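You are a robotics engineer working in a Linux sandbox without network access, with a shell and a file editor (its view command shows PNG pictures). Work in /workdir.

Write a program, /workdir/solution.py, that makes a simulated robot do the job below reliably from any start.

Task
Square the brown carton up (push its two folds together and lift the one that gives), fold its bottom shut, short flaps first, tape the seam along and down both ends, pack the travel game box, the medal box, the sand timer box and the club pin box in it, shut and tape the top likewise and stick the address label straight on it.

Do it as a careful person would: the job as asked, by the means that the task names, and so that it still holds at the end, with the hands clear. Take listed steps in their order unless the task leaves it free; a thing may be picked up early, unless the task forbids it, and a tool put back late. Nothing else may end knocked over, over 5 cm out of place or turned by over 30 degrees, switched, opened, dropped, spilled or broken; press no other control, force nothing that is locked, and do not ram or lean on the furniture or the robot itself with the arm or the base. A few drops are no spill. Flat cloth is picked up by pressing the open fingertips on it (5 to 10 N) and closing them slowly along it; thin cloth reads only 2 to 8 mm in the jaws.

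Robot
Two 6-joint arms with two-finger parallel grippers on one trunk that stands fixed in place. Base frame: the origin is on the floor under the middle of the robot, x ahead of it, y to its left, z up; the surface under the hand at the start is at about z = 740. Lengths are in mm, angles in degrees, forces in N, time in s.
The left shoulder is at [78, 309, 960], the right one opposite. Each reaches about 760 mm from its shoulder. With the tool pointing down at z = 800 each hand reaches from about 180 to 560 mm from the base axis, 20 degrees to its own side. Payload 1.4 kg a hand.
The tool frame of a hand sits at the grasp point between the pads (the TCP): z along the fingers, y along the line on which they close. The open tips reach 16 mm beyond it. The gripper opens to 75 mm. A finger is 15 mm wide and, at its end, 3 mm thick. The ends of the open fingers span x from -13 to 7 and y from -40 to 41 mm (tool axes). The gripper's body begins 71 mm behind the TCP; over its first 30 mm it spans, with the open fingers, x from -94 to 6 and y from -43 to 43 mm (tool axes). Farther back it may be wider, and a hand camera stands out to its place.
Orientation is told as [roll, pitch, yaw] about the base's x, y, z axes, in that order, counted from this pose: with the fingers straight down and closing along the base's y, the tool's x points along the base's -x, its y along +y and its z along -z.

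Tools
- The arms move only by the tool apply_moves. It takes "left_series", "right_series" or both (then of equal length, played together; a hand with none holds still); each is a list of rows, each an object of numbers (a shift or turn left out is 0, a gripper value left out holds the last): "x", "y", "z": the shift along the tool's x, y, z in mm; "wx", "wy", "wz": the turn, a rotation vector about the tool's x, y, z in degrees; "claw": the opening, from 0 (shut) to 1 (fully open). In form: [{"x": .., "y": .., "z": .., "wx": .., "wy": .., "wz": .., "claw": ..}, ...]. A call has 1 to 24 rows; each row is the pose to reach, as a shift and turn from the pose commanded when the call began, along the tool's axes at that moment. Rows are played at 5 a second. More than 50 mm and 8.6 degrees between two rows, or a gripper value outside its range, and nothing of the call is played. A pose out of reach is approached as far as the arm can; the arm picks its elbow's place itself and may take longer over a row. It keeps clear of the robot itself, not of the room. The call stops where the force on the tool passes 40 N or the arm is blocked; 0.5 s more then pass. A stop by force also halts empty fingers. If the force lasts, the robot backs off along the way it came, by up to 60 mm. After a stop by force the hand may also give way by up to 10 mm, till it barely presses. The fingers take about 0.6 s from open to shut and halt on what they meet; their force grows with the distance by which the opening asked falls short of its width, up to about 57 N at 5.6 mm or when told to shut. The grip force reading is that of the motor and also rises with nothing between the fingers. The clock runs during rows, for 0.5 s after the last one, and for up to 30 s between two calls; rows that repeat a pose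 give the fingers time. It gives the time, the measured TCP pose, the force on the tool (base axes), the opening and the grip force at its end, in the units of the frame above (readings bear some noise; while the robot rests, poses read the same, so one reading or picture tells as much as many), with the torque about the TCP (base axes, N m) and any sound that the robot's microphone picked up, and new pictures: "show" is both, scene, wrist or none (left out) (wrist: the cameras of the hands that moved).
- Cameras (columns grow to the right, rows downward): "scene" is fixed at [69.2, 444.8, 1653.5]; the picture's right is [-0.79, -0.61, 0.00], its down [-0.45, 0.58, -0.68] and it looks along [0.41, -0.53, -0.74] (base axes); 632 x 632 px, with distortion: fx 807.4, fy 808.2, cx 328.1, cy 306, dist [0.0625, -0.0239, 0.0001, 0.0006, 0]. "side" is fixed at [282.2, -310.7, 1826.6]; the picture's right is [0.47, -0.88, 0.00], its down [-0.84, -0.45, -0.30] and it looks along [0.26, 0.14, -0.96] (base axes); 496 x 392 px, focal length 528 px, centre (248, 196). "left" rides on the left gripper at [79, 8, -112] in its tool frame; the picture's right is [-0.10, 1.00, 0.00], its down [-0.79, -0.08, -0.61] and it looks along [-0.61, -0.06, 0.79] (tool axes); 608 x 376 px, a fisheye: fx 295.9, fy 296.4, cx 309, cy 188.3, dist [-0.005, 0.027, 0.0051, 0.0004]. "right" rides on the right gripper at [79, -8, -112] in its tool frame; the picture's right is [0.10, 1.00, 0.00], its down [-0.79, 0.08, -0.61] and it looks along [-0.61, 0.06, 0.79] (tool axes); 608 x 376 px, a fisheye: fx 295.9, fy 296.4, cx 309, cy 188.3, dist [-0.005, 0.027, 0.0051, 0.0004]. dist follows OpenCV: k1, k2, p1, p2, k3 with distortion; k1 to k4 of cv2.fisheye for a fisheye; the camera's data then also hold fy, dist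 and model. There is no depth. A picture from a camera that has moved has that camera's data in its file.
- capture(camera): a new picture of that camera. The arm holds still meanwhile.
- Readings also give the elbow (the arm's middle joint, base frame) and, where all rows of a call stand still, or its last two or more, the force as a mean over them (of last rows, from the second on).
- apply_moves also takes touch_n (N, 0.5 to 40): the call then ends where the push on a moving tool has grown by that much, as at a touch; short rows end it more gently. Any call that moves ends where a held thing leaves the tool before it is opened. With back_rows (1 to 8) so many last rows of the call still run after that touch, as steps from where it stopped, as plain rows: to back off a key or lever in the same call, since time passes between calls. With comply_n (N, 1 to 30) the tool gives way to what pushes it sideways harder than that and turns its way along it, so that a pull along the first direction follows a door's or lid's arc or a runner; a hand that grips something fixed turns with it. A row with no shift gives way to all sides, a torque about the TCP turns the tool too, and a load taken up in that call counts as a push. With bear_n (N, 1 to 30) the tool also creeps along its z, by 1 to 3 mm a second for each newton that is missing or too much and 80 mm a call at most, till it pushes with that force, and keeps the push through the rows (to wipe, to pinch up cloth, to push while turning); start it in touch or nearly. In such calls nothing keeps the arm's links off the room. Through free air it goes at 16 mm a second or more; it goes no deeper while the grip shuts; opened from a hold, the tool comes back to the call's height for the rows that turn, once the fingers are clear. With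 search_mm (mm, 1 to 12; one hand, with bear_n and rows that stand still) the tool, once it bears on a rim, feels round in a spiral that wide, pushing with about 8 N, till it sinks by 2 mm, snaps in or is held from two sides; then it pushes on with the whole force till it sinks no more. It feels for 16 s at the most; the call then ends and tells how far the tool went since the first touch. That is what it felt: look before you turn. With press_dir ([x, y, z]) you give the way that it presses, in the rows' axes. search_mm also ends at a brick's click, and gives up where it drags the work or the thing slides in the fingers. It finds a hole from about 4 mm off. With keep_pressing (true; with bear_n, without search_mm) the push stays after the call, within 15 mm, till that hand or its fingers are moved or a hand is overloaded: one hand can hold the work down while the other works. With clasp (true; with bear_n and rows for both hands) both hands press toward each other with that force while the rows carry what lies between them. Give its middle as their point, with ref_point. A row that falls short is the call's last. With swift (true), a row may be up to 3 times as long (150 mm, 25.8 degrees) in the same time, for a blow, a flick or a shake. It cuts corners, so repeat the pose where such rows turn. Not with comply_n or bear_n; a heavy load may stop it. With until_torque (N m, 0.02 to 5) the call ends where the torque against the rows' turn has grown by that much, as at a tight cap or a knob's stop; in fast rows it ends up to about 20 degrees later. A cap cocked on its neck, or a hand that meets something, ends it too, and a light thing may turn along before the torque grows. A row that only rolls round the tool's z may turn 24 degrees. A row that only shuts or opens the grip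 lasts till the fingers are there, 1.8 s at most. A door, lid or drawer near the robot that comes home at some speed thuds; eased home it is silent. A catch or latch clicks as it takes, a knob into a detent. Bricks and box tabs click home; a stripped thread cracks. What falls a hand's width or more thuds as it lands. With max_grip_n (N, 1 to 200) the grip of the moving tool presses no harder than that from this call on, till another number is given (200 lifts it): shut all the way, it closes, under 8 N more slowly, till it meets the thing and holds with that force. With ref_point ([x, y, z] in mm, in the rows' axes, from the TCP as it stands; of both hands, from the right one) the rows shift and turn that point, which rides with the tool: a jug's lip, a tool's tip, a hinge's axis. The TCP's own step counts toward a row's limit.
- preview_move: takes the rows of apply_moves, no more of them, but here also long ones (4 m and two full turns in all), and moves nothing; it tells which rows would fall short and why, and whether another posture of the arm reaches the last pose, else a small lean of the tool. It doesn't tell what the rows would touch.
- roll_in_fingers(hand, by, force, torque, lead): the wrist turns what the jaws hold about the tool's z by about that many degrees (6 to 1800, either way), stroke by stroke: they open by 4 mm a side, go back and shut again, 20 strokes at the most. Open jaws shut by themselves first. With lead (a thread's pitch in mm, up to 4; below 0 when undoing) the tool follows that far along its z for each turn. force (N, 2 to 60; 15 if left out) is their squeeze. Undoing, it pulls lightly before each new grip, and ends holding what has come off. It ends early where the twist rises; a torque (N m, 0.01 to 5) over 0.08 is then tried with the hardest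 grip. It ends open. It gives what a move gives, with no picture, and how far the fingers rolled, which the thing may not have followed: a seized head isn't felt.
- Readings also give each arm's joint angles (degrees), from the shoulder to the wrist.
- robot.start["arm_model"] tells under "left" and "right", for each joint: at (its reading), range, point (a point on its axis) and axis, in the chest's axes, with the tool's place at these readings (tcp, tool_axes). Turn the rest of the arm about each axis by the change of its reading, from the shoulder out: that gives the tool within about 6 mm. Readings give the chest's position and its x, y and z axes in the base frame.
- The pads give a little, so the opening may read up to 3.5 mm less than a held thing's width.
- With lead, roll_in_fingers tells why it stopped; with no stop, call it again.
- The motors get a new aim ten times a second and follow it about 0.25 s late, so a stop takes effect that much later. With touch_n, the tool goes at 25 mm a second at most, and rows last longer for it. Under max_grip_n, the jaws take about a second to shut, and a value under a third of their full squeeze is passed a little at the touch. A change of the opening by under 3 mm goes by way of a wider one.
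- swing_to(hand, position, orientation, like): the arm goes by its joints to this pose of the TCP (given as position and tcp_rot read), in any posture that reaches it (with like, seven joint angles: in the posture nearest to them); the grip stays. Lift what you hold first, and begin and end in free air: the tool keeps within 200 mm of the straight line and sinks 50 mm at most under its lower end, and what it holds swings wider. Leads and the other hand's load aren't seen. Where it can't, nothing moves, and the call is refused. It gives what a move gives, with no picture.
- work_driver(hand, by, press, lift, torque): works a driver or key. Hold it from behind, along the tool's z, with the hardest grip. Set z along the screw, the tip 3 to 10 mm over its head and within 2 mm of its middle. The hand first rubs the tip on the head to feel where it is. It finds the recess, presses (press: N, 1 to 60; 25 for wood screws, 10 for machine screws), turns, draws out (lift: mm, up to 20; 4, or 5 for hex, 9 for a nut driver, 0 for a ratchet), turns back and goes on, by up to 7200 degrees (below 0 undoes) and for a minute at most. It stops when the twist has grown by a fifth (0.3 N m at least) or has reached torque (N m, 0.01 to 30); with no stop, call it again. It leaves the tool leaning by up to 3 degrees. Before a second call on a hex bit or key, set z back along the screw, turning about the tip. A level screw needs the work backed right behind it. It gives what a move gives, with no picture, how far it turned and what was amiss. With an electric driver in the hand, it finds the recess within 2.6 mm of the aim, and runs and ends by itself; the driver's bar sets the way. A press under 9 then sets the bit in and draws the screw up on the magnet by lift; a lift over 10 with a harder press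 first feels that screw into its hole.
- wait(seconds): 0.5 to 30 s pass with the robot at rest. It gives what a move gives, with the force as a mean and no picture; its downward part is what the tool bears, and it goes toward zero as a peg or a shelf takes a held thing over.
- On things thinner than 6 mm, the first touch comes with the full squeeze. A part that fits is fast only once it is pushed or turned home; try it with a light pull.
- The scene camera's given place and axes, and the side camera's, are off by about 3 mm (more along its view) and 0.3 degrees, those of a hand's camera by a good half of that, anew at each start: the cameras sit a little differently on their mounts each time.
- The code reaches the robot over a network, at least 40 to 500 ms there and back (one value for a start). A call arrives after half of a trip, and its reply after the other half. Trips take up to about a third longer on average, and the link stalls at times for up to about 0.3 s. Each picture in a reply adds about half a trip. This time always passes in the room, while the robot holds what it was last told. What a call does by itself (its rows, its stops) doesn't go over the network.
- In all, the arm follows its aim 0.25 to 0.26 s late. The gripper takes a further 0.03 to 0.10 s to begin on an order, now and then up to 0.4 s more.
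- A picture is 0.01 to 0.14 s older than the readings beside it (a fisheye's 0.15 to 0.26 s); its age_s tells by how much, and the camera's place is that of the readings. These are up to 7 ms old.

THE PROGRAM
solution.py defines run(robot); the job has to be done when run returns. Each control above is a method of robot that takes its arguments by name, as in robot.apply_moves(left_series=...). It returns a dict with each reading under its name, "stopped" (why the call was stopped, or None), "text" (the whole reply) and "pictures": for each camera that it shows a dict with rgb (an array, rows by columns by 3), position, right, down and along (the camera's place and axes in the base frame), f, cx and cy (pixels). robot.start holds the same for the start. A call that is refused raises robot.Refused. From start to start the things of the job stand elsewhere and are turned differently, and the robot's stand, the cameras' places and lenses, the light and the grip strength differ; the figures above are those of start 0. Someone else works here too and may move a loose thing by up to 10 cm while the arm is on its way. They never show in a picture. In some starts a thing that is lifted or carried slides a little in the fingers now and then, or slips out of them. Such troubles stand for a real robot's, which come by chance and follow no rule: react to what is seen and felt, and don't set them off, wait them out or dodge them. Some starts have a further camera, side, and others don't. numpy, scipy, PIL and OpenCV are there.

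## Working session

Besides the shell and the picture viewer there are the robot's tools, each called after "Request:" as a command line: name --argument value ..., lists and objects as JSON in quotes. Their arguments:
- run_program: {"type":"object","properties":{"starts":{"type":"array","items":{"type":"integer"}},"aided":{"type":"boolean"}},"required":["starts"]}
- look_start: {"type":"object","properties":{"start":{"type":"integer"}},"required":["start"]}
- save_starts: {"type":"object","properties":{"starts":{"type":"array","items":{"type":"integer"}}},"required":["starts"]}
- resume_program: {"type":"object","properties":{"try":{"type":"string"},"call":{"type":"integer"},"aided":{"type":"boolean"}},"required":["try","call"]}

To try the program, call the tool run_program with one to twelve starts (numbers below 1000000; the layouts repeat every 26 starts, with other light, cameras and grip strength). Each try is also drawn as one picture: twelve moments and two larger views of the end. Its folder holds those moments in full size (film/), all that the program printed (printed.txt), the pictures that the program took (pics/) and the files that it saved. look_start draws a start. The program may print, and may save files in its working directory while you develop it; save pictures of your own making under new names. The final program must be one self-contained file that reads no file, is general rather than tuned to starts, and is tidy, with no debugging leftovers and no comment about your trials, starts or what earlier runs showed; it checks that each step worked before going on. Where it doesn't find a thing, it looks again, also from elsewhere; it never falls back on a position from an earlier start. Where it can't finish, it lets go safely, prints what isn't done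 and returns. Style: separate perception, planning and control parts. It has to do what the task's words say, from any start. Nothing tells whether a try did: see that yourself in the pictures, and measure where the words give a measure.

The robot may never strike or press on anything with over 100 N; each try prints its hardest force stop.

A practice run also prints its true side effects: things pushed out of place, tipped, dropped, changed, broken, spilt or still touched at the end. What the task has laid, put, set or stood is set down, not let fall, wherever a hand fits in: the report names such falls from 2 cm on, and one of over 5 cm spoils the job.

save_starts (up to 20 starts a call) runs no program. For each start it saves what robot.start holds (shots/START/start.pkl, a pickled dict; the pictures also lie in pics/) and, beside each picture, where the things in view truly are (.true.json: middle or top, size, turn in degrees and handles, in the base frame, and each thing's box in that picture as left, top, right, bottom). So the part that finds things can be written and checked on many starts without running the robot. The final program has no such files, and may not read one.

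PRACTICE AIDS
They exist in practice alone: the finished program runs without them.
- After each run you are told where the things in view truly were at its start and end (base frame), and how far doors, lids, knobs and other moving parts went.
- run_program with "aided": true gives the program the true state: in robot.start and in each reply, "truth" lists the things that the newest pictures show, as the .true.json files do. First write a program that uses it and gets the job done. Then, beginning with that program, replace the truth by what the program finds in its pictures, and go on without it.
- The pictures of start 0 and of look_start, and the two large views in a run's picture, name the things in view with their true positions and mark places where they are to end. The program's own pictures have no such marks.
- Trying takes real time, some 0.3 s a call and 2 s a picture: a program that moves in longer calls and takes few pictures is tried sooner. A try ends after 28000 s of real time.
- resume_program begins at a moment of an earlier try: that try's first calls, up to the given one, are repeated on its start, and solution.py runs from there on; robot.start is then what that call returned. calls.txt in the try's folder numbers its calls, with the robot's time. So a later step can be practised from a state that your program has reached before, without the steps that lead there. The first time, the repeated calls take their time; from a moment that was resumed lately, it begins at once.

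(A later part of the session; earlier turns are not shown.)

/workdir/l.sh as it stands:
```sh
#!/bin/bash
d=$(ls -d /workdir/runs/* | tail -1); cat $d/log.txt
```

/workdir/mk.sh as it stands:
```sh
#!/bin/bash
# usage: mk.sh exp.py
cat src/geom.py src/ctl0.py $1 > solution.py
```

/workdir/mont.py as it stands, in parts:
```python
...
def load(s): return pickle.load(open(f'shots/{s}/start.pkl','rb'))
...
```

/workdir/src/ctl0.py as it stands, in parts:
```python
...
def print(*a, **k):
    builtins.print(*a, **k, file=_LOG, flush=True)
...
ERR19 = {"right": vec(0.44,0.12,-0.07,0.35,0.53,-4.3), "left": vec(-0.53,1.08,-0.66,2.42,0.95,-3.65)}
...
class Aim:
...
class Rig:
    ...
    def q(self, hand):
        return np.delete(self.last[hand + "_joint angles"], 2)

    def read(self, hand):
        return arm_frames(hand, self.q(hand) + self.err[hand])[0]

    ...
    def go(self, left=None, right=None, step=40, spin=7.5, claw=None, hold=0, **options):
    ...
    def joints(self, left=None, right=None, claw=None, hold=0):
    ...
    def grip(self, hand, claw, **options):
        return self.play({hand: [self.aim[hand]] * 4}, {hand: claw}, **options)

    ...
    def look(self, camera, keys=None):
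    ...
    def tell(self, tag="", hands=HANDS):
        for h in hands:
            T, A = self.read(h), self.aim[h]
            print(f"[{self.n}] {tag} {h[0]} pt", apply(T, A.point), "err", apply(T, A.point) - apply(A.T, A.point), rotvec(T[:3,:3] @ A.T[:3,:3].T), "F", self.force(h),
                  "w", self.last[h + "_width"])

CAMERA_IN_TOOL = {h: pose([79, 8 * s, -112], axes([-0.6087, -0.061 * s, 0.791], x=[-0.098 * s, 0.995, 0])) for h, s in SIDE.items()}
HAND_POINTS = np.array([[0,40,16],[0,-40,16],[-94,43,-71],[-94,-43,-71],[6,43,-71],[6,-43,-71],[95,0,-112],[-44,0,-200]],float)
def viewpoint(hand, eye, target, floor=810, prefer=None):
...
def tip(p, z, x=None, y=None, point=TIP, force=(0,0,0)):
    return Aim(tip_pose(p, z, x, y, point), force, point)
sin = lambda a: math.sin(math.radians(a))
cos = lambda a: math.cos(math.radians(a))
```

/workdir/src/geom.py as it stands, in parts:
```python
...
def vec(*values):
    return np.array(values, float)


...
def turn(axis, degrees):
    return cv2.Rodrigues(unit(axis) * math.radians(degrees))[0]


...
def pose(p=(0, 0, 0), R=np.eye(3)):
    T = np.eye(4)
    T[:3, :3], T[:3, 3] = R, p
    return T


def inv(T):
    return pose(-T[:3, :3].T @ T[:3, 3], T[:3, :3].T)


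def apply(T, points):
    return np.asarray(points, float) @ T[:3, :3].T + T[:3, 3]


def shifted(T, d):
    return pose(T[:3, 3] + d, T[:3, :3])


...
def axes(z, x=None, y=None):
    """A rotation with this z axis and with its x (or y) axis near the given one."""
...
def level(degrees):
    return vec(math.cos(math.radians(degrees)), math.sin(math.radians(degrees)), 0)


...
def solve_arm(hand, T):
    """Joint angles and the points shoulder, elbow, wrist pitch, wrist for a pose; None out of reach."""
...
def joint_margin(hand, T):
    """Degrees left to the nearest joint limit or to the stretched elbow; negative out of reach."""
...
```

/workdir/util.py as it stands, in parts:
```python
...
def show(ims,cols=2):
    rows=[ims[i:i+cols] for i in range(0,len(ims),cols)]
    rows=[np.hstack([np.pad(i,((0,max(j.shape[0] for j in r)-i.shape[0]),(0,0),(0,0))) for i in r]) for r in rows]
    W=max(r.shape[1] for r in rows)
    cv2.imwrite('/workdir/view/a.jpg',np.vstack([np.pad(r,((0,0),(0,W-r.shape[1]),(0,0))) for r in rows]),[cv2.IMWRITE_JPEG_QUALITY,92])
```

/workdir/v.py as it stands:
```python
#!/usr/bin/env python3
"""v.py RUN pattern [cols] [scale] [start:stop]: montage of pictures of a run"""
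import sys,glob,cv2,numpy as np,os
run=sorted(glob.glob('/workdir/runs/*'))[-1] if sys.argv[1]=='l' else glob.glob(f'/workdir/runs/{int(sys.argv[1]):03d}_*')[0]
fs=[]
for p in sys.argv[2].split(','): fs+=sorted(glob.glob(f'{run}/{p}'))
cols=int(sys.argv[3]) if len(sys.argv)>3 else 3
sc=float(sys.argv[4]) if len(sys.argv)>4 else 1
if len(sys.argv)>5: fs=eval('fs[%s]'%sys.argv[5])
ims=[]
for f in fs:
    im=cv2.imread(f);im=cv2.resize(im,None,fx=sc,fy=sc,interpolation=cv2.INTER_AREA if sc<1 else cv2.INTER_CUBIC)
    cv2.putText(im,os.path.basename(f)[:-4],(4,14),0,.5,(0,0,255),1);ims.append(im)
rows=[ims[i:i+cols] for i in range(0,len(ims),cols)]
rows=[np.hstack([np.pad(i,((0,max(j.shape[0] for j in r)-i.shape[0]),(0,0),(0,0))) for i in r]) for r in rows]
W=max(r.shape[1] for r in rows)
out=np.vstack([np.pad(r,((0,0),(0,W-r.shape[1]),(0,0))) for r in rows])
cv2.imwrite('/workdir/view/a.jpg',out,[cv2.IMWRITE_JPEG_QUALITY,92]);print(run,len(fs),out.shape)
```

View /workdir/view/a.jpg

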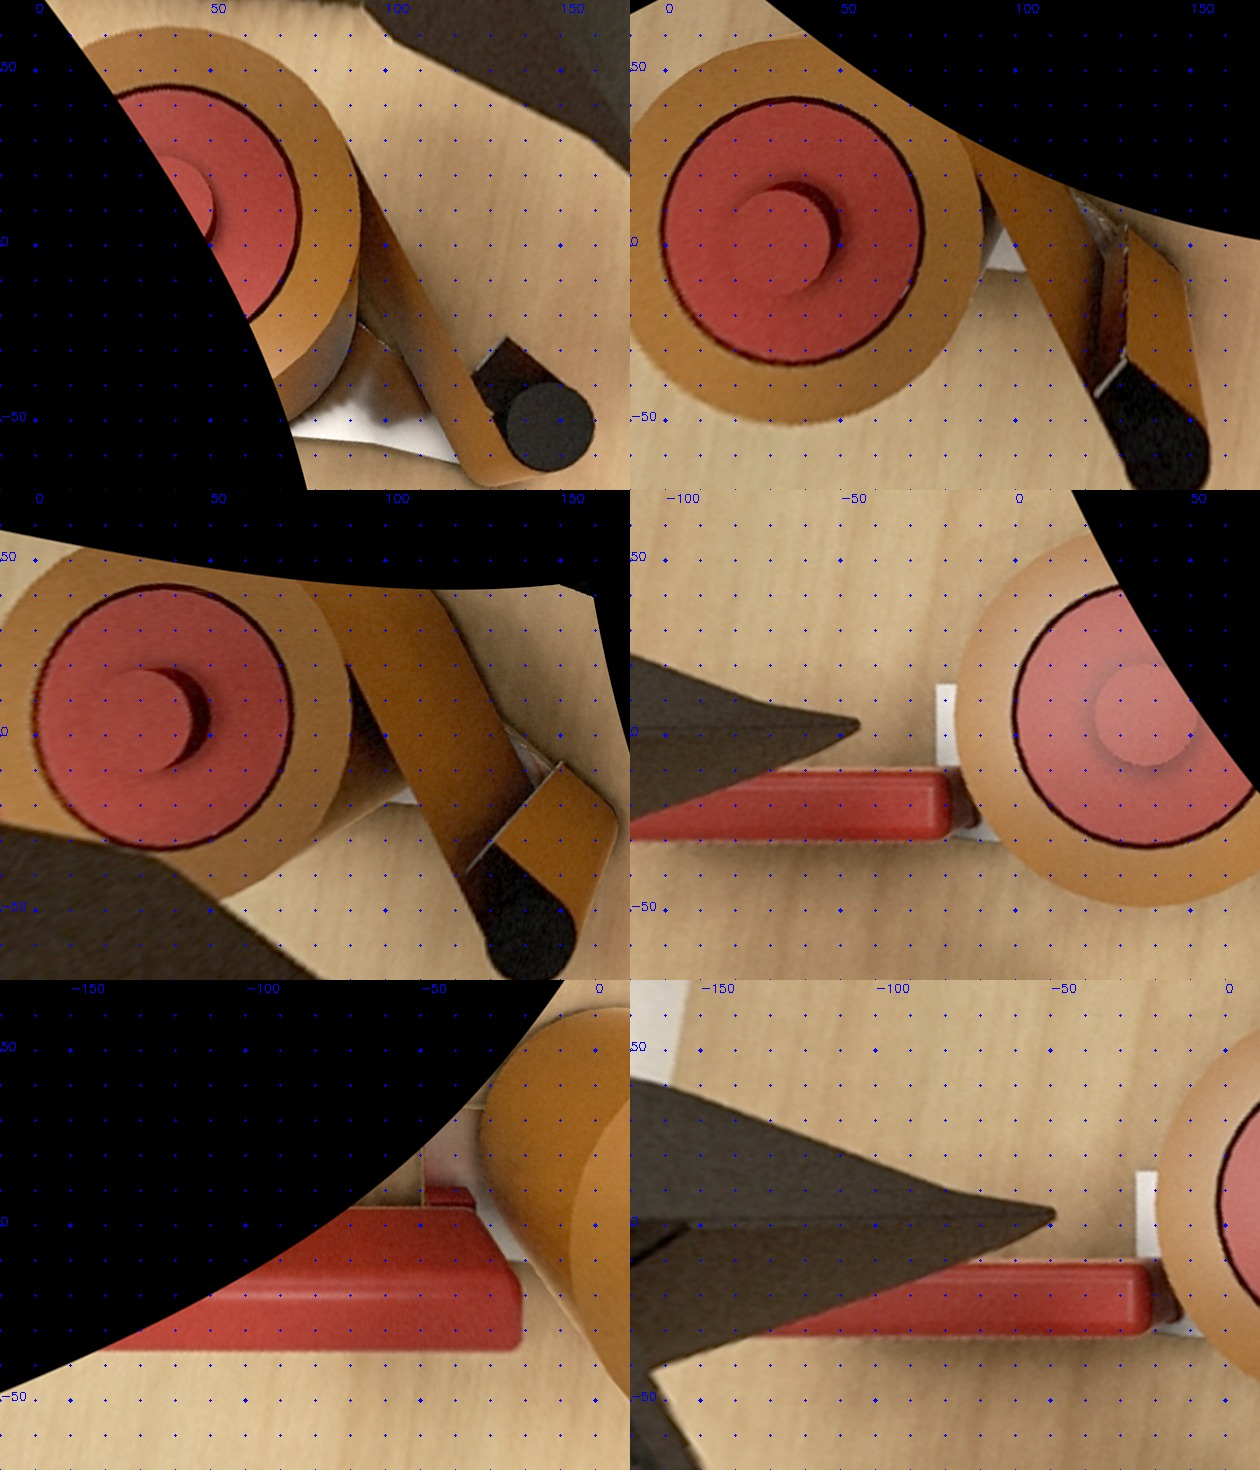

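```bash
cd /workdir; cat > t7.py <<'E'
from util import *
ROLLER=vec(141,-50,0)
def grasp(t,gx=-45,flip=False):
    return pose([gx,-17,0],axes([sin(t),0,-cos(t)],y=-Y if flip else Y))
def gun(c,psi,s,z,lean):
    d=level(psi);gx=-Z*cos(lean)-d*sin(lean);gy=-d*cos(lean)+Z*sin(lean)
    R=np.column_stack([gx,gy,np.cross(gx,gy)])
    return pose(vec(c[0],c[1],z)+d*s-R@ROLLER,R)
def stroke(c,psi,H): return [gun(c,psi,*w) for w in ((-126,H-55,0),(-126,H+10,5),(0,H+12,30),(126,H+10,48),(126,H-55,48),(130,H-70,10))]
if __name__=='__main__':
  for H in (848,919):
    for t in (0,20,35,50):
        out=[]
        for psi in range(0,360,15):
            best=max((min(joint_margin('right',G@grasp(t)) for G in stroke((x,y),psi,H)),x,y) for x in range(350,601,50) for y in range(-400,101,50))
            if best[0]>0: out.append(f"{psi}:{best[0]:.0f}@{best[1]},{best[2]}")
        print(H,t,' '.join(out))
E
python3 t7.py
```

```text
848 0 
848 20 180:1@400,-150
848 35 
848 50 
919 0 
919 20 135:4@400,-400 150:2@450,-300 180:2@400,-100
919 35 
919 50 
```

```bash
cd /workdir; cat > t8.py <<'E'
from t7 import *
for H in (848,919):
    for t in (0,20,35,50):
        out=[]
        for psi in range(0,360,15):
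            best=max((min(joint_margin('right',G@grasp(t,flip=True)) for G in stroke((x,y),psi,H)),x,y) for x in range(350,601,50) for y in range(-400,101,50))
            if best[0]>0: out.append(f"{psi}:{best[0]:.0f}@{best[1]},{best[2]}")
        print(H,t,' '.join(out))
for s in range(26):
    for c in ('scene','side','right'):
        g=[t for t in json.load(open(f'shots/{s}/pics/000_{c}.true.json'))['things'] if 'gun' in t['name']]
        if g: break
    if not g: print(s,'none');continue
    g=g[0];G=pose(g['centre'],turn(Z,g['yaw']))
    print(s,g['centre'][:2],g['yaw'],g.get('handles'),'norm',[int(joint_margin('right',G@grasp(t))) for t in (0,20,35,50)],'flip',[int(joint_margin('right',G@grasp(t,flip=True))) for t in (0,20,35,50)])
E
python3 t8.py
```

```text
848 0 30:4@450,-400 45:15@500,-400 60:27@600,-400 75:31@600,-400 90:30@600,-250 105:34@600,-50 120:38@600,0 135:38@550,100 150:25@550,100 165:13@500,100 180:3@450,100
848 20 45:12@400,-400 60:20@500,-400 75:34@600,-400 90:46@600,-400 105:49@600,-300 120:48@600,-150 135:47@500,-50 150:49@450,100 165:43@350,100 180:22@350,100
848 35 60:4@350,-400 75:25@500,-400 90:35@550,-400 105:42@500,-400 120:39@550,-200 135:40@500,-150 150:39@450,-50 165:40@350,50 180:18@350,50
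848 50 90:31@500,-400 105:31@500,-300 120:31@450,-250 135:32@450,-50 150:30@350,0 165:24@350,0 180:5@350,-100
919 0 30:10@450,-400 45:21@500,-400 60:33@550,-400 75:46@600,-400 90:45@600,-250 105:47@600,-100 120:47@550,0 135:47@500,100 150:37@500,100 165:30@450,100 180:20@400,100 195:8@350,100
919 20 60:18@450,-400 75:31@550,-400 90:43@550,-400 105:45@550,-300 120:45@550,-150 135:47@500,-50 150:44@400,100 165:43@350,100 180:22@350,50
919 35 75:24@450,-400 90:32@500,-400 105:32@500,-300 120:34@500,-200 135:35@450,-150 150:35@400,-50 165:28@350,0
919 50 90:13@450,-400 105:14@400,-350 120:15@450,-200 135:14@400,-150 150:15@350,-50
0 none
1 none
2 none
3 none
4 none
5 none
6 none
7 none
8 none
9 none
10 none
11 none
12 none
13 none
14 none
15 none
16 none
17 [504.0, -619.0] 23.0 [[425.0, -672.0, 769.0]] norm [-90, 13, 32, 40] flip [6, 10, 12, 12]
18 none
19 none
20 none
21 none
22 none
23 [500.0, -486.0] 6.0 [[408.0, -512.0, 769.0]] norm [31, 61, 65, 52] flip [-25, -21, -21, -25]
24 none
25 none
```

```bash
cd /workdir; cat >> src/ctl0.py <<'E'
ROLLER=vec(141,-50,0)
def grasp(t,gx=-45,flip=True,gz=0):
    return pose([gx,-17,gz],axes([sin(t),0,-cos(t)],y=-Y if flip else Y))
def gun(c,psi,s,z,lean):
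    d=level(psi);gx=-Z*cos(lean)-d*sin(lean);gy=-d*cos(lean)+Z*sin(lean)
    R=np.column_stack([gx,gy,np.cross(gx,gy)])
    return pose(vec(c[0],c[1],z)+d*s-R@ROLLER,R)
E
sed -i '/^ROLLER/,/^def stroke/{/^def stroke/!d}' t7.py
python3 - <<'E'
from util import *
G=pose([414,-586,769],turn(Z,10))
for t in (0,15,30,45): print(t,solve_arm('right',G@grasp(t,-50))[0]-ERR19['right'], solve_arm('right',shifted(G@grasp(t,-50),100*Z))[0]-ERR19['right'])
for l in (0,45): print(solve_arm('right',gun((450,-300),90,0,765,l)@grasp(30,-50))[0])
E
```

```text
0 [-50.8  44.2  93.2  42.3  89.5 123.9] [-50.8  34.8  84.3  60.5  89.5 123.9]
15 [-56.   41.8 102.7  28.8  75.8 119.5] [-56.   30.4  95.6  47.3  75.8 119.5]
30 [-60.9  43.1 109.1  16.5  61.4 116.6] [-60.9  29.3 104.4  34.9  61.4 116.6]
45 [-64.9  47.7 112.6   4.3  46.5 115.8] [-64.9  31.4 111.1  22.1  46.5 115.8]
[ -7.   -9.3 138.   -8.4  83.9  -3.5]
[ 36.4  13.5 130.9 -18.4 143.  -19. ]
```

```bash
cd /workdir; cat > exp/e7.py <<'E'
def run(robot):
    g = Rig(robot)
    G=pose([414,-586,769],turn(Z,10))
    H=grasp(30,-55,gz=-3)
    g.joints(right=shifted(G@H,130*Z),claw={"right":0.7})
    g.go(right=shifted(G@H,50*Z)); g.look("right",["gun"])
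    g.go(right=G@H,step=15,hold=2); g.tell("at",["right"]); g.look("right",["gun"])
    g.grip("right",0); g.tell("shut",["right"]); g.look("side",["gun"])
    g.go(right=shifted(G@H,100*Z),step=15,hold=3); g.tell("up",["right"]); g.look("side",["gun"]); g.look("right",["gun"])
    print(solve_arm("right",g.cmd["right"])[0]-g.q("right"))
    g.go(right=shifted(G@H,200*Z))
    g.joints(right=gun((450,-300),90,0,860,20)@H, left=viewpoint("left",(480,0,880),(450,-300,900))[1],hold=3); g.tell("use",["right"])
    print(solve_arm("right",g.cmd["right"])[0]-g.q("right"))
    print(g.read("right")@inv(H))
    g.look("side",["gun"]); g.look("scene",["gun"]); g.look("left",["gun"]); g.look("right",["gun"])
    print([t for t in g.seen["truth"] if "gun" in t["name"]])
E
./mk.sh exp/e7.py
```

```text
(no output)
```

Request:
run_program --starts '[19]' --aided true

```text
start 19: the program ran to its end; ended at 27 s after 17 calls; force stops 0; side effects: prize gun is still touched; picture: runs/016_start19/film.png
truly, at the start (base frame, mm): brown carton middle [385.0, -185.0, 742.0], turned -90.0 degrees; travel game box middle [277.0, 9.0, 757.0], turned -129.0 degrees; brown carton inside top [340.0, -185.0, 818.0], turned -90.0 degrees; medal box middle [562.0, -93.0, 753.0], turned -63.0 degrees; sand timer box middle [274.0, 145.0, 757.0], turned 165.0 degrees; club pin box middle [452.0, 147.0, 752.0], turned -104.0 degrees; address label middle [526.0, 70.0, 815.0], turned -90.0 degrees; brown carton left bottom flap middle [300.0, -150.0, 748.0], turned to 0.0 degrees (shut 90.0, open 0.0); brown carton front bottom flap middle [296.0, -185.0, 742.0], turned to 0.0 degrees (shut 90.0, open 0.0); brown carton left wall middle [385.0, -150.0, 748.0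], turned to 2.0 degrees (shut 90.0, open 0.0); label feeder middle [561.0, 70.0, 777.0], turned -90.0 degrees; brown carton left top flap middle [470.0, -150.0, 748.0], turned to 0.0 degrees (shut 90.0, open 0.0); brown carton back bottom flap middle [296.0, -335.0, 751.0], turned to 0.0 degrees (shut 90.0, open 0.0); brown carton front top flap middle [474.0, -185.0, 742.0], turned to 0.0 degrees (shut 90.0, open 0.0); brown carton back wall middle [385.0, -335.0, 751.0], turned to 178.0 degrees (shut 90.0, open 0.0); brown carton right bottom flap middle [300.0, -370.0, 744.0], turned to -0.0 degrees (shut 90.0, open 0.0)
truly, at the end (base frame, mm): travel game box middle [277.0, 9.0, 757.0], turned -129.0 degrees; brown carton inside top [340.0, -185.0, 818.0], turned -90.0 degrees; medal box middle [562.0, -93.0, 753.0], turned -63.0 degrees; sand timer box middle [274.0, 145.0, 757.0], turned 165.0 degrees; club pin box middle [452.0, 147.0, 752.0], turned -104.0 degrees; address label middle [526.0, 70.0, 815.0], turned -90.0 degrees; red tape gun middle [440.0, -297.0, 981.0], turned -106.0 degrees; brown carton left top flap middle [470.0, -150.0, 748.0], turned to 0.0 degrees (shut 90.0, open 0.0); brown carton front top flap middle [474.0, -185.0, 742.0], turned to 0.0 degrees (shut 90.0, open 0.0); brown carton left wall middle [385.0, -150.0, 748.0], turned to 2.0 degrees (shut 90.0, open 0.0); brown carton left bottom flap middle [300.0, -150.0, 748.0], turned to 0.0 degrees (shut 90.0, open 0.0); brown carton front bottom flap middle [296.0, -185.0, 742.0], turned to 0.0 degrees (shut 90.0, open 0.0); brown carton back top flap middle [474.0, -335.0, 751.0], turned to 0.0 degrees (shut 90.0, open 0.0); label feeder middle [561.0, 70.0, 777.0], turned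 -90.0 degrees; brown carton back wall middle [385.0, -335.0, 751.0], turned to 178.0 degrees (shut 90.0, open 0.0); brown carton right top flap middle [470.0, -370.0, 744.0], turned to -0.0 degrees (shut 90.0, open 0.0)
truly, parts that move: brown carton left bottom flap turns from 90 (shut) to 0 (open) degrees: 0 at the start, 0 to 0 on the way, 0 at the end; brown carton front bottom flap turns from 90 (shut) to 0 (open) degrees: 0 at the start, 0 to 0 on the way, 0 at the end; brown carton left wall turns from 90 (shut) to 0 (open) degrees: 2 at the start, 2 to 2 on the way, 2 at the end; brown carton left top flap turns from 90 (shut) to 0 (open) degrees: 0 at the start, 0 to 0 on the way, 0 at the end; brown carton back bottom flap turns from 90 (shut) to 0 (open) degrees: 0 at the start, 0 to 0 on the way, 0 at the end; brown carton front top flap turns from 90 (shut) to 0 (open) degrees: 0 at the start, 0 to 0 on the way, 0 at the end; brown carton back wall turns from 90 (shut) to 0 (open) degrees: 178 at the start, 178 to 178 on the way, 178 at the end; brown carton right bottom flap turns from 90 (shut) to 0 (open) degrees: -0 at the start, -0 to -0 on the way, -0 at the end
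```

```bash
cd /workdir; ./l.sh; ./v.py l 'pics/*.png' 3 0.8 '4:'
```

```text
  [3] T: c@[385, -185, 742] yaw -90 tilt 0 z[740, 743]; red tape gun@[414, -586, 769] yaw 10 tilt 0 z[740, 798]
[4] at r pt [ 370.2 -613.6  756.9] err [-0.5 -2.7  4.8] [-0.6 -0.1 -0.1] F [ 1.9  0.2 -1.9] w 53.0
  [5] T: c@[385, -185, 742] yaw -90 tilt 0 z[740, 743]; red tape gun@[414, -586, 769] yaw 10 tilt 0 z[739, 799]
[6] shut r pt [ 371.5 -615.6  757.8] err [ 0.9 -4.7  5.6] [-1.  -0.1 -0.3] F [ 1.7  0.4 -1.7] w 21.8
  [7] T: c@[385, -185, 742] yaw -90 tilt 0 z[740, 743]; red tape gun@[415, -584, 769] yaw 10 tilt 0 z[740, 798]
[8] up r pt [ 357.1 -604.7  829.5] err [-13.5   6.2 -22.6] [ 1.3  4.8 -0.5] F [-0.2  0.3  5.4] w 21.8
  [9] T: c@[385, -185, 742] yaw -90 tilt 0 z[740, 743]; red tape gun@[401, -574, 836] yaw 10 tilt 6 z[792, 881]
  [10] T: c@[385, -185, 742] yaw -90 tilt 0 z[740, 743]; red tape gun@[401, -574, 836] yaw 10 tilt 6 z[792, 881]
[-0.  -1.4 -1.1 -1.  -3.6 -0. ]
[13] use r pt [ 457.1 -263.9 1021.5] err [ -9.8   2.8 -26.5] [0.7 5.3 0.6] F [-0.7 -0.8  4.4] w 21.8
[ 0.1 -1.3 -0.7 -3.5  1.8 -1.5]
[[  -0.1    0.    -1.   437.1]
 [  -0.3   -0.9   -0.  -295.7]
 [  -0.9    0.3    0.1  984.5]
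 [   0.     0.     0.     1. ]]
  [14] T: c@[385, -185, 742] yaw -90 tilt 0 z[740, 743]; red tape gun@[440, -297, 981] yaw -106 tilt 84 z[814, 1149]
  [15] T: c@[385, -185, 742] yaw -90 tilt 0 z[740, 743]; red tape gun@[440, -297, 981] yaw -106 tilt 84 z[814, 1149]
  [16] T: red tape gun@[440, -297, 981] yaw -106 tilt 84 z[814, 1149]
  [17] T: red tape gun@[440, -297, 981] yaw -106 tilt 84 z[814, 1149]
[{'name': 'red tape gun', 'centre': [440.0, -297.0, 981.0], 'size': [307.0, 125.0, 58.0], 'yaw': -106.0, 'tilt': 84, 'foot_top_z': [814.0, 1149.0], 'handles': [[448.0, -249.0, 1063.0]]}]
/workdir/runs/016_start19 9 (1134, 1478, 3)
```

View /workdir/view/a.jpg

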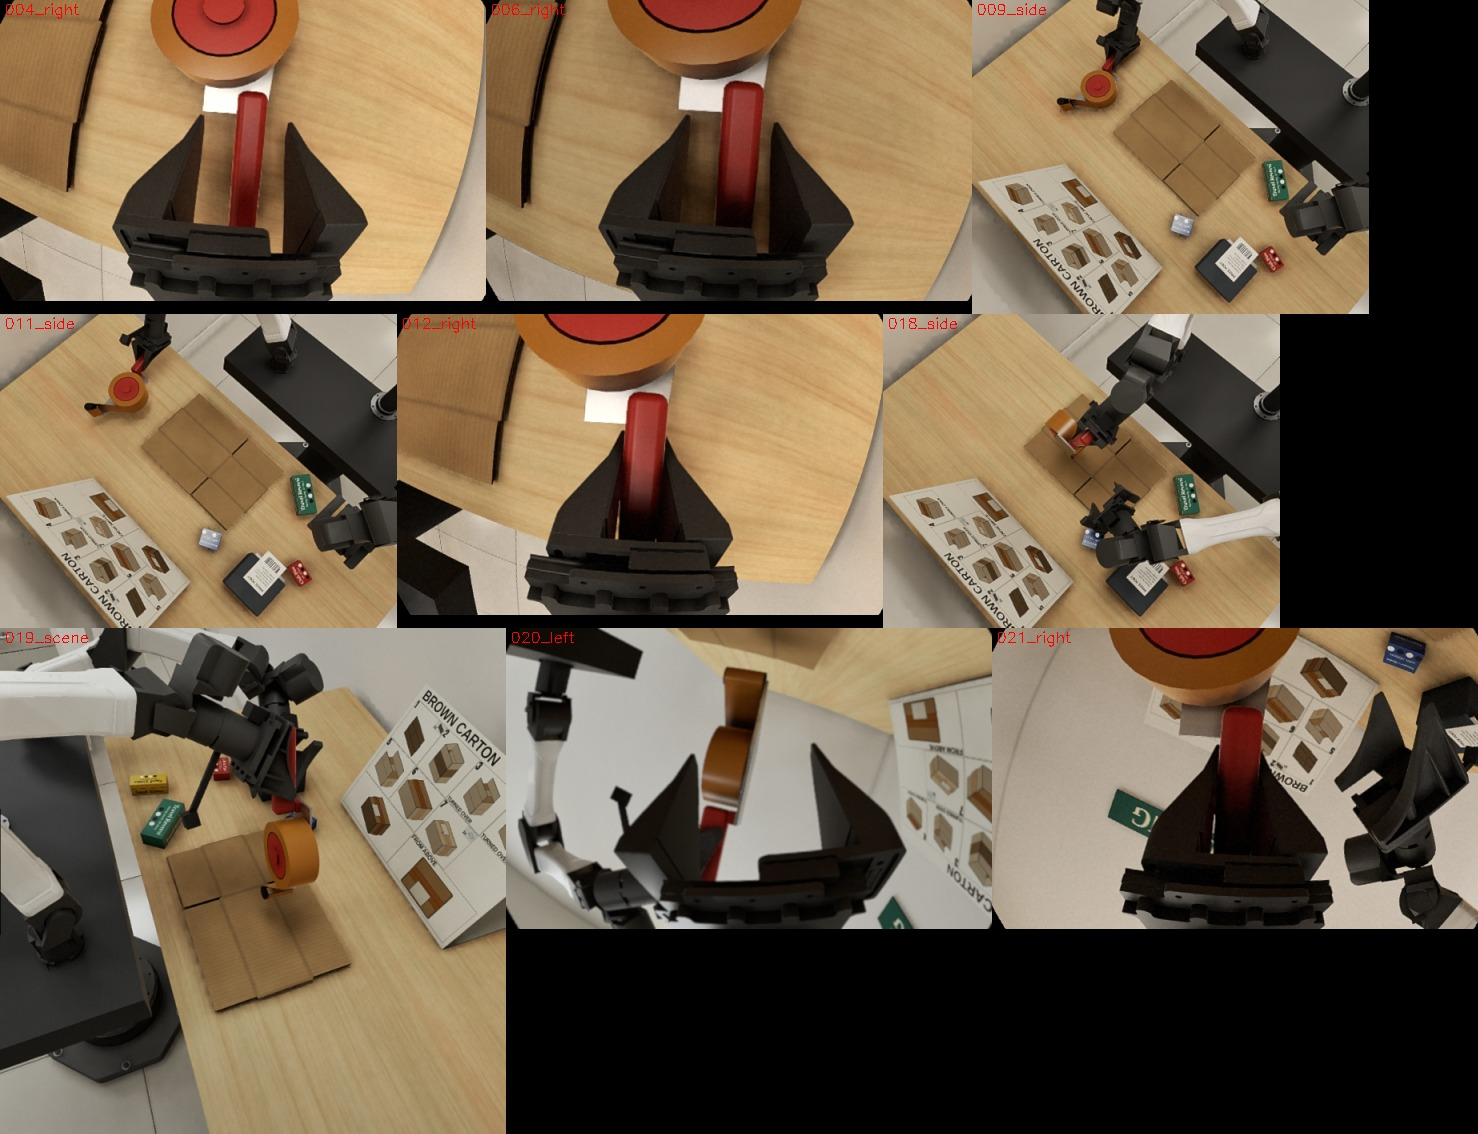

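```bash
cd /workdir; cat > exp/e8.py <<'E'
def run(robot):
    g = Rig(robot,state=(16,17))
    H=grasp(30,-55,gz=-3)
    g.load["right"]=(3.9,apply(inv(H),[20,0,0]))
    P=apply(inv(H),ROLLER)
    A=lambda y,z,lean,f=(0,0,0): Aim(gun((400,0),90,y,z,lean)@H,f,P)
    L=lambda z,f=0: tip([400,-110,z],[0.3,-0.5,-0.8],x=[-1,0,0],force=(0,0,-f))
    g.joints(left=L(830).T,claw={"left":0})
    g.go(left=L(750,8),right=A(-410,800,30),hold=3,step=20); g.tell("above")
    g.go(right=A(-410,764,30),step=8); g.tell("touch",["right"])
    g.go(right=A(-410,764,30,(0,0,-8)),step=8); g.tell("press",["right"]); g.look("scene",["gun"])
    for y in (-380,-340,-300):
        g.go(right=A(y,764,30,(0,2,-8)),step=8); g.tell("roll",["right"]); g.look("scene",["gun"])
    g.go(right=A(-300,800,30),step=8); g.tell("lift",["right"]); g.look("scene",["gun"]);g.look("side")
    g.go(right=A(-330,830,0),step=8); g.tell("lift",["right"]); g.look("scene",["gun"])
    g.go(right=A(-300,860,-20),step=8); g.tell("lift",["right"]); g.look("scene",["gun"])
    print([t for t in g.seen["truth"] if "tape" in t["name"]])
E
./mk.sh exp/e8.py
```

```text
(no output)
```

Request:
resume_program --try "016_start19" --call 17 --aided true

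```text
start 19: the program ran to its end; ended at 56 s after 18 calls; force stops 0; side effects: prize carton left is still touched; prize gun is still touched; picture: runs/017_start19/film.png
truly, at the start (base frame, mm): brown carton middle [385.0, -185.0, 742.0], turned -90.0 degrees; travel game box middle [277.0, 9.0, 757.0], turned -129.0 degrees; brown carton inside top [340.0, -185.0, 818.0], turned -90.0 degrees; medal box middle [562.0, -93.0, 753.0], turned -63.0 degrees; sand timer box middle [274.0, 145.0, 757.0], turned 165.0 degrees; club pin box middle [452.0, 147.0, 752.0], turned -104.0 degrees; address label middle [526.0, 70.0, 815.0], turned -90.0 degrees; brown carton left bottom flap middle [300.0, -150.0, 748.0], turned to 0.0 degrees (shut 90.0, open 0.0); brown carton front bottom flap middle [296.0, -185.0, 742.0], turned to 0.0 degrees (shut 90.0, open 0.0); brown carton left wall middle [385.0, -150.0, 748.0], turned to 2.0 degrees (shut 90.0, open 0.0); label feeder middle [561.0, 70.0, 777.0], turned -90.0 degrees; brown carton left top flap middle [470.0, -150.0, 748.0], turned to 0.0 degrees (shut 90.0, open 0.0); brown carton back bottom flap middle [296.0, -335.0, 751.0], turned to 0.0 degrees (shut 90.0, open 0.0); brown carton front top flap middle [474.0, -185.0, 742.0], turned to 0.0 degrees (shut 90.0, open 0.0); brown carton back wall middle [385.0, -335.0, 751.0], turned to 178.0 degrees (shut 90.0, open 0.0); brown carton right bottom flap middle [300.0, -370.0, 744.0], turned to -0.0 degrees (shut 90.0, open 0.0)
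truly, at the end (base frame, mm): brown carton middle [387.0, -190.0, 742.0], turned -91.0 degrees; travel game box middle [277.0, 9.0, 757.0], turned -129.0 degrees; brown carton inside top [343.0, -189.0, 818.0], turned -91.0 degrees; medal box middle [562.0, -93.0, 753.0], turned -63.0 degrees; sand timer box middle [274.0, 145.0, 757.0], turned 165.0 degrees; club pin box middle [452.0, 147.0, 752.0], turned -104.0 degrees; address label middle [526.0, 70.0, 815.0], turned -90.0 degrees; brown carton left wall middle [388.0, -155.0, 748.0], turned to 2.0 degrees (shut 90.0, open 0.0); red tape gun middle [400.0, -392.0, 969.0], turned 91.0 degrees; brown carton left bottom flap middle [303.0, -154.0, 748.0], turned to 0.0 degrees (shut 90.0, open 0.0); brown carton left top flap middle [473.0, -156.0, 748.0], turned to 0.0 degrees (shut 90.0, open 0.0); brown carton front bottom flap middle [299.0, -189.0, 742.0], turned to 0.0 degrees (shut 90.0, open 0.0); brown carton front top flap middle [476.0, -191.0, 742.0], turned to 0.1 degrees (shut 90.0, open 0.0); label feeder middle [561.0, 70.0, 777.0], turned -90.0 degrees; brown carton back wall middle [386.0, -340.0, 751.0], turned to 178.0 degrees (shut 90.0, open 0.0); brown carton back bottom flap middle [297.0, -339.0, 751.0], turned to 0.0 degrees (shut 90.0, open 0.0)
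truly, parts that move: brown carton left bottom flap turns from 90 (shut) to 0 (open) degrees: 0 at the start, 0 to 0 on the way, 0 at the end; brown carton front bottom flap turns from 90 (shut) to 0 (open) degrees: 0 at the start, 0 to 0 on the way, 0 at the end; brown carton left wall turns from 90 (shut) to 0 (open) degrees: 2 at the start, 2 to 2 on the way, 2 at the end; brown carton left top flap turns from 90 (shut) to 0 (open) degrees: 0 at the start, 0 to 0 on the way, 0 at the end; brown carton back bottom flap turns from 90 (shut) to 0 (open) degrees: 0 at the start, 0 to 0 on the way, 0 at the end; brown carton front top flap turns from 90 (shut) to 0 (open) degrees: 0 at the start, 0 to 0.1 on the way, 0.1 at the end; brown carton back wall turns from 90 (shut) to 0 (open) degrees: 178 at the start, 178 to 178 on the way, 178 at the end; brown carton right bottom flap turns from 90 (shut) to 0 (open) degrees: -0 at the start, -0 to -0 on the way, -0 at the end
```

```bash
cd /workdir; ./l.sh; cat > c.py <<'E'
#!/usr/bin/env python3
"""c.py RUN pattern cols scale x0 y0 x1 y1 [slice]: cropped montage"""
import sys,glob,cv2,os
from util import show
run=sorted(glob.glob('/workdir/runs/*'))[-1] if sys.argv[1]=='l' else glob.glob(f'/workdir/runs/{int(sys.argv[1]):03d}_*')[0]
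fs=[]
for p in sys.argv[2].split(','): fs+=sorted(glob.glob(f'{run}/{p}'))
if len(sys.argv)>9: fs=eval('fs[%s]'%sys.argv[9])
sc=float(sys.argv[4]);x0,y0,x1,y1=map(int,sys.argv[5:9]);ims=[]
for f in fs:
    im=cv2.resize(cv2.imread(f)[y0:y1,x0:x1],None,fx=sc,fy=sc,interpolation=cv2.INTER_CUBIC);cv2.putText(im,os.path.basename(f)[:-4],(4,14),0,.5,(0,0,255),1);ims.append(im)
show(ims,int(sys.argv[3]))
E
chmod +x c.py; ./c.py l 'pics/*scene.png' 4 1.3 190 230 450 500 1:
```

```text
[19] above l pt [384.7 -89.5 744.1] err [-15.3  20.5  -5.9] [4.9 3.4 0.1] F [  2.8  -7.9 -13.9] w 0.0
[19] above r pt [ 398.1 -407.7  797. ] err [-1.9  2.3 -3. ] [ 0.3  0.5 -0.3] F [-0.  -0.1  0.4] w 21.8
[20] touch r pt [ 403.  -408.3  767.7] err [3.  1.7 3.7] [ 0.3 -0.6 -0.2] F [ 2.  -1.5 -3.2] w 21.8
[21] press r pt [ 401.3 -407.7  765.1] err [1.3 2.3 1.1] [ 0.4 -0.3 -0. ] F [ 1.3 -0.6 -9.8] w 21.8
  [22] T: c@[387, -189, 742] yaw -90 tilt 0 z[740, 743]; red tape gun@[403, -381, 912] yaw -90 tilt 90 z[748, 1076]
[23] roll r pt [ 406.3 -369.3  764.8] err [ 6.3 10.7  0.8] [ 1.4 -0.8  1.2] F [ 1.   1.  -9.3] w 21.8
  [24] T: c@[387, -189, 742] yaw -90 tilt 0 z[740, 743]; red tape gun@[406, -348, 912] yaw -88 tilt 91 z[748, 1077]
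[25] roll r pt [ 409.  -325.4  764.5] err [ 9.  14.6  0.5] [ 2.1 -1.2  1.5] F [ 0.2  1.3 -8.3] w 21.8
  [26] T: c@[387, -189, 742] yaw -90 tilt 0 z[740, 743]; red tape gun@[408, -307, 913] yaw -87 tilt 91 z[748, 1078]
[27] roll r pt [ 409.1 -281.6  764. ] err [ 9.1 18.4 -0. ] [ 2.8 -1.3  1.5] F [ 0.6  1.1 -8.7] w 21.8
  [28] T: c@[387, -189, 742] yaw -90 tilt 0 z[740, 743]; red tape gun@[410, -265, 913] yaw -87 tilt 91 z[748, 1078]
[29] lift r pt [ 398.  -297.2  795.6] err [-2.   2.8 -4.4] [0.6 0.5 0.3] F [-0.6 -0.   1.5] w 21.8
  [30] T: c@[387, -189, 742] yaw -90 tilt 0 z[740, 743]; red tape gun@[402, -271, 941] yaw -91 tilt 89 z[777, 1106]
[32] lift r pt [ 396.8 -328.6  826.5] err [-3.2  1.4 -3.5] [-0.   0.5 -0.2] F [-0.7 -0.2  1.4] w 21.8
  [33] T: c@[387, -190, 742] yaw -91 tilt 0 z[740, 743]; red tape gun@[399, -377, 964] yaw -161 tilt 89 z[810, 1119]
[34] lift r pt [ 397.4 -299.1  856.9] err [-2.6  0.9 -3.1] [-0.1  0.4 -0.1] F [-0.6 -0.5  1.2] w 21.8
  [35] T: c@[387, -190, 742] yaw -91 tilt 0 z[740, 743]; red tape gun@[400, -392, 969] yaw 91 tilt 89 z[803, 1135]
[{'name': 'red tape gun', 'centre': [400.0, -392.0, 969.0], 'size': [307.0, 125.0, 58.0], 'yaw': 91.0, 'tilt': 89, 'foot_top_z': [803.0, 1135.0], 'handles': [[401.0, -407.0, 1063.0]]}]
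```

View /workdir/view/a.jpg

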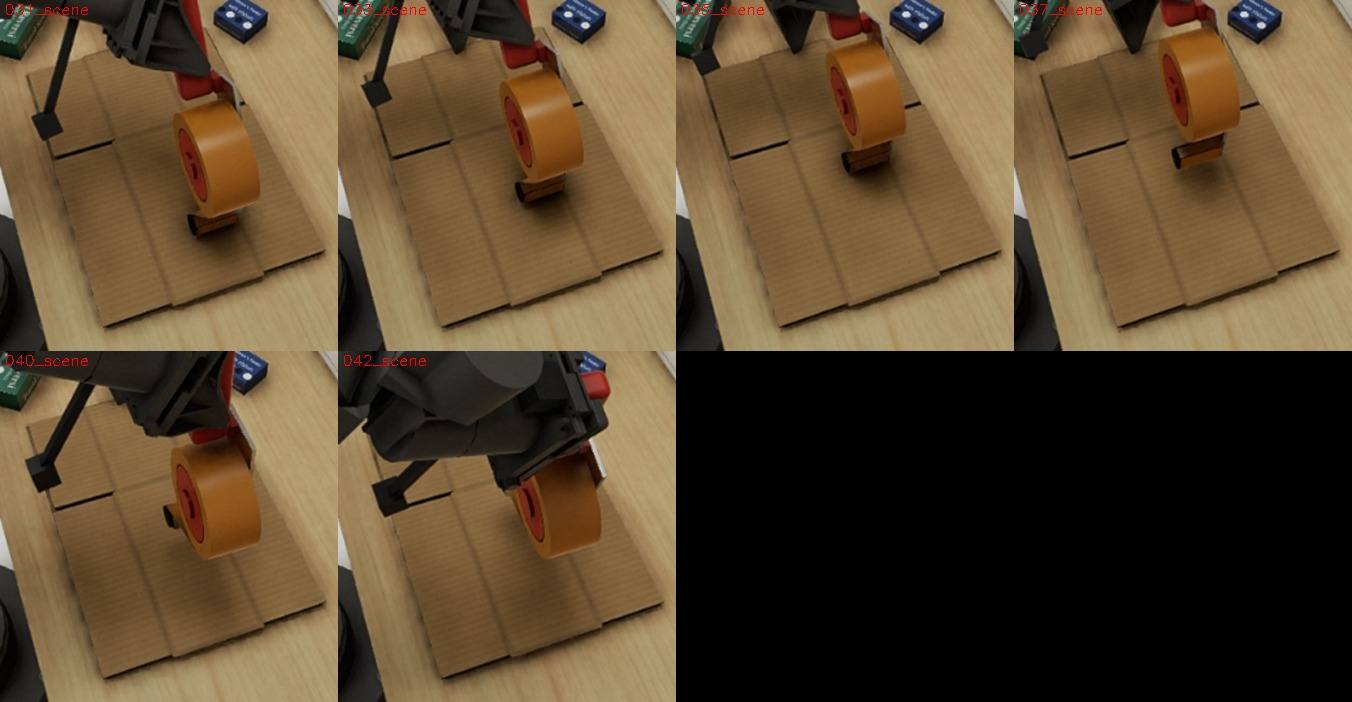

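```bash
cd /workdir; cat > exp/e9.py <<'E'
def run(robot):
    g = Rig(robot,state=(16,17))
    H=grasp(30,-55,gz=-3)
    g.load["right"]=(3.9,apply(inv(H),[20,0,0]))
    P=apply(inv(H),ROLLER)
    A=lambda y,z,lean,f=(0,0,0): Aim(gun((450,0),90,y,z,lean)@H,f,P)
    g.go(right=A(-200,900,40))
    def lookat(eye,target):
        best=None
        for a in range(0,360,10):
            R = axes(vec(*target)-vec(*eye), x=[0.01,1,0]) @ turn(Z,a) @ turn(X,-18)
            T = pose(eye,R) @ inv(CAMERA_IN_TOOL["left"])
            m=min(joint_margin("left",T),20)-max(0,830-apply(T,HAND_POINTS)[:,2].min())
            if best is None or m>best[0]: best=(m,T)
        print(best[0]); g.joints(left=best[1],hold=2); g.look("left")
    g.go(right=A(-400,900,20))
    lookat((560,-60,1000),(760,-150,880))
    lookat((560,-200,980),(760,-220,880))
E
./mk.sh exp/e9.py; python3 - <<'E'
import json
for c in ('scene','side','right','left'):
    print([ (t['name'],t.get('centre'),t.get('size'),t.get('yaw')) for t in json.load(open(f'/workdir/shots/19/pics/000_{c}.true.json'))['things'] if 'carton' not in t['name'] and 'box' not in t['name']])
E
ls pics | head; ls runs/*/pics/*left.png | wc -l
```

```text
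[('address label', [526.0, 70.0, 815.0], [64.0, 96.0, 0.0], -90.0), ('label feeder', [561.0, 70.0, 777.0], [120.0, 118.0, 75.0], -90.0)]
[('address label', [526.0, 70.0, 815.0], [64.0, 96.0, 0.0], -90.0), ('label feeder', [561.0, 70.0, 777.0], [120.0, 118.0, 75.0], -90.0)]
[('address label', [526.0, 70.0, 815.0], [64.0, 96.0, 0.0], -90.0), ('label feeder', [561.0, 70.0, 777.0], [120.0, 118.0, 75.0], -90.0)]
[('address label', [526.0, 70.0, 815.0], [64.0, 96.0, 0.0], -90.0), ('label feeder', [561.0, 70.0, 777.0], [120.0, 118.0, 75.0], -90.0)]
39
```

```bash
cd /workdir; python3 - <<'E'
from util import *
ims=[]
for s in (0,19):
    im=cv2.imread(f'shots/{s}/pics/000_scene.png')
    ims.append(cv2.resize(im[0:300,10:320] if s==0 else im[60:400,400:632],None,fx=2.8,fy=2.8,interpolation=cv2.INTER_CUBIC))
show(ims)
E
```

```text
(no output)
```

View /workdir/view/a.jpg

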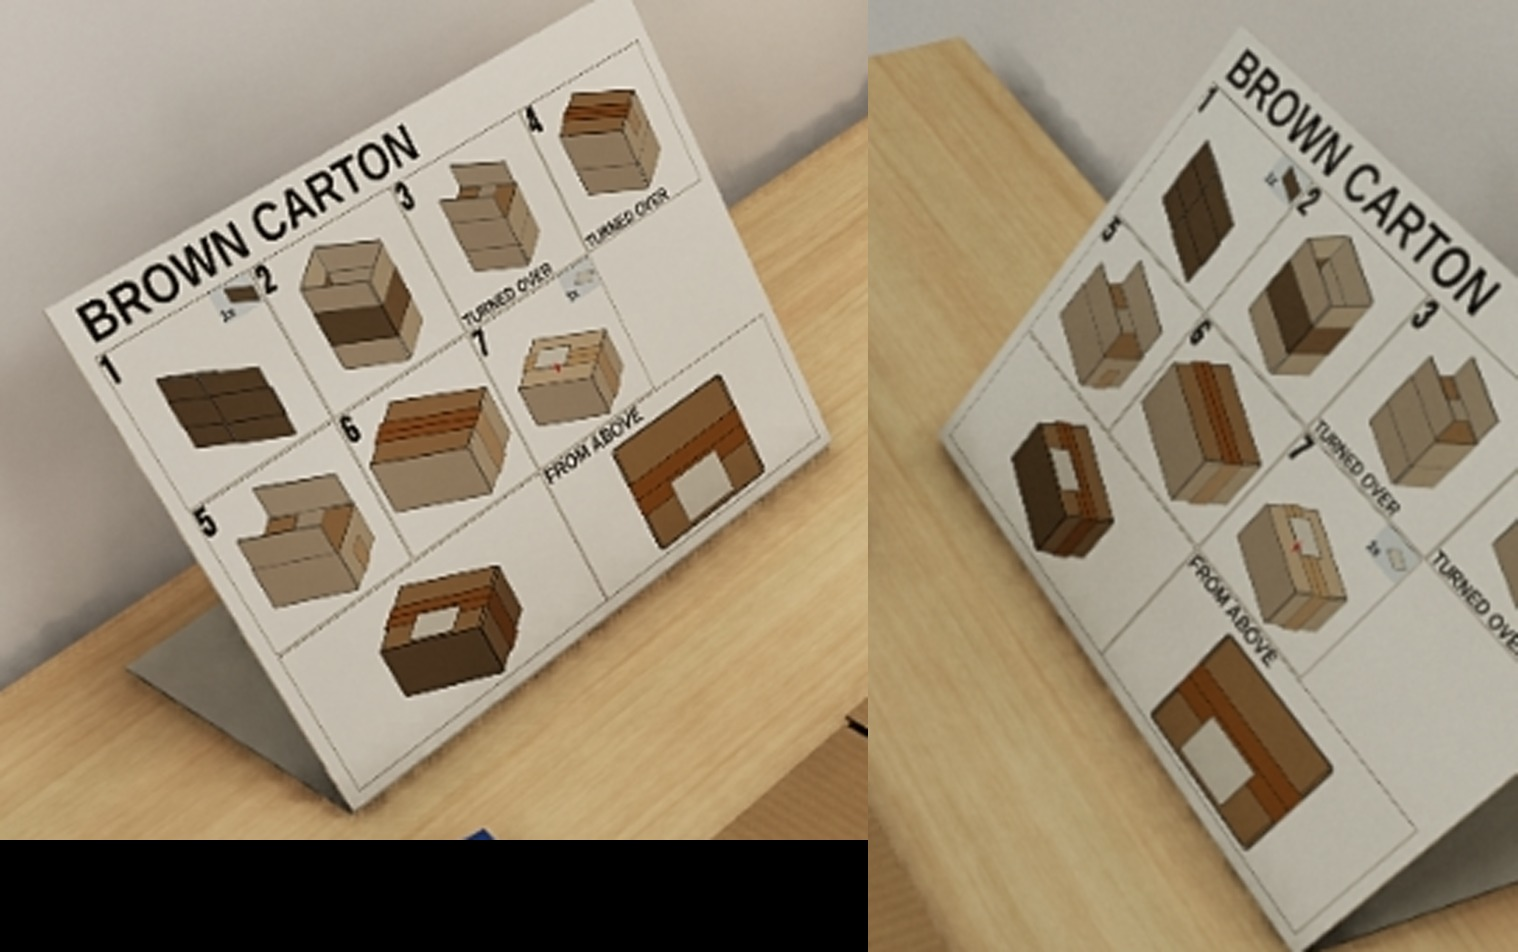

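```bash
cd /workdir; cat > exp/e9.py <<'E'
def run(robot):
    g = Rig(robot,state=(17,19))
    H=grasp(30,-55,gz=-3)
    g.load["right"]=(4.2,apply(inv(H),[20,0,0]))
    P=apply(inv(H),ROLLER)
    A=lambda y,z,lean,f=(0,0,0): Aim(gun((400,0),90,y,z,lean)@H,f,P)
    for lean in (50,5,-20,-36,-46):
        print("LEAN",lean)
        y=-400 if lean>0 else -380
        g.go(right=A(y,800,lean),step=30)
        g.go(right=[A(y,766,lean),A(y,764,lean,(0,0,-14))],step=8,hold=3); g.tell("press",["right"])
        g.go(right=A(y+60,764,lean,(0,0,-12)),step=8); g.tell("roll",["right"])
        g.go(right=A(y+70,800,lean),step=8); g.tell("lift",["right"]); g.look("scene",["gun"]); g.look("side")
    print([t for t in g.seen["truth"] if "tape" in t["name"]])
E
./mk.sh exp/e9.py
```

```text
(no output)
```

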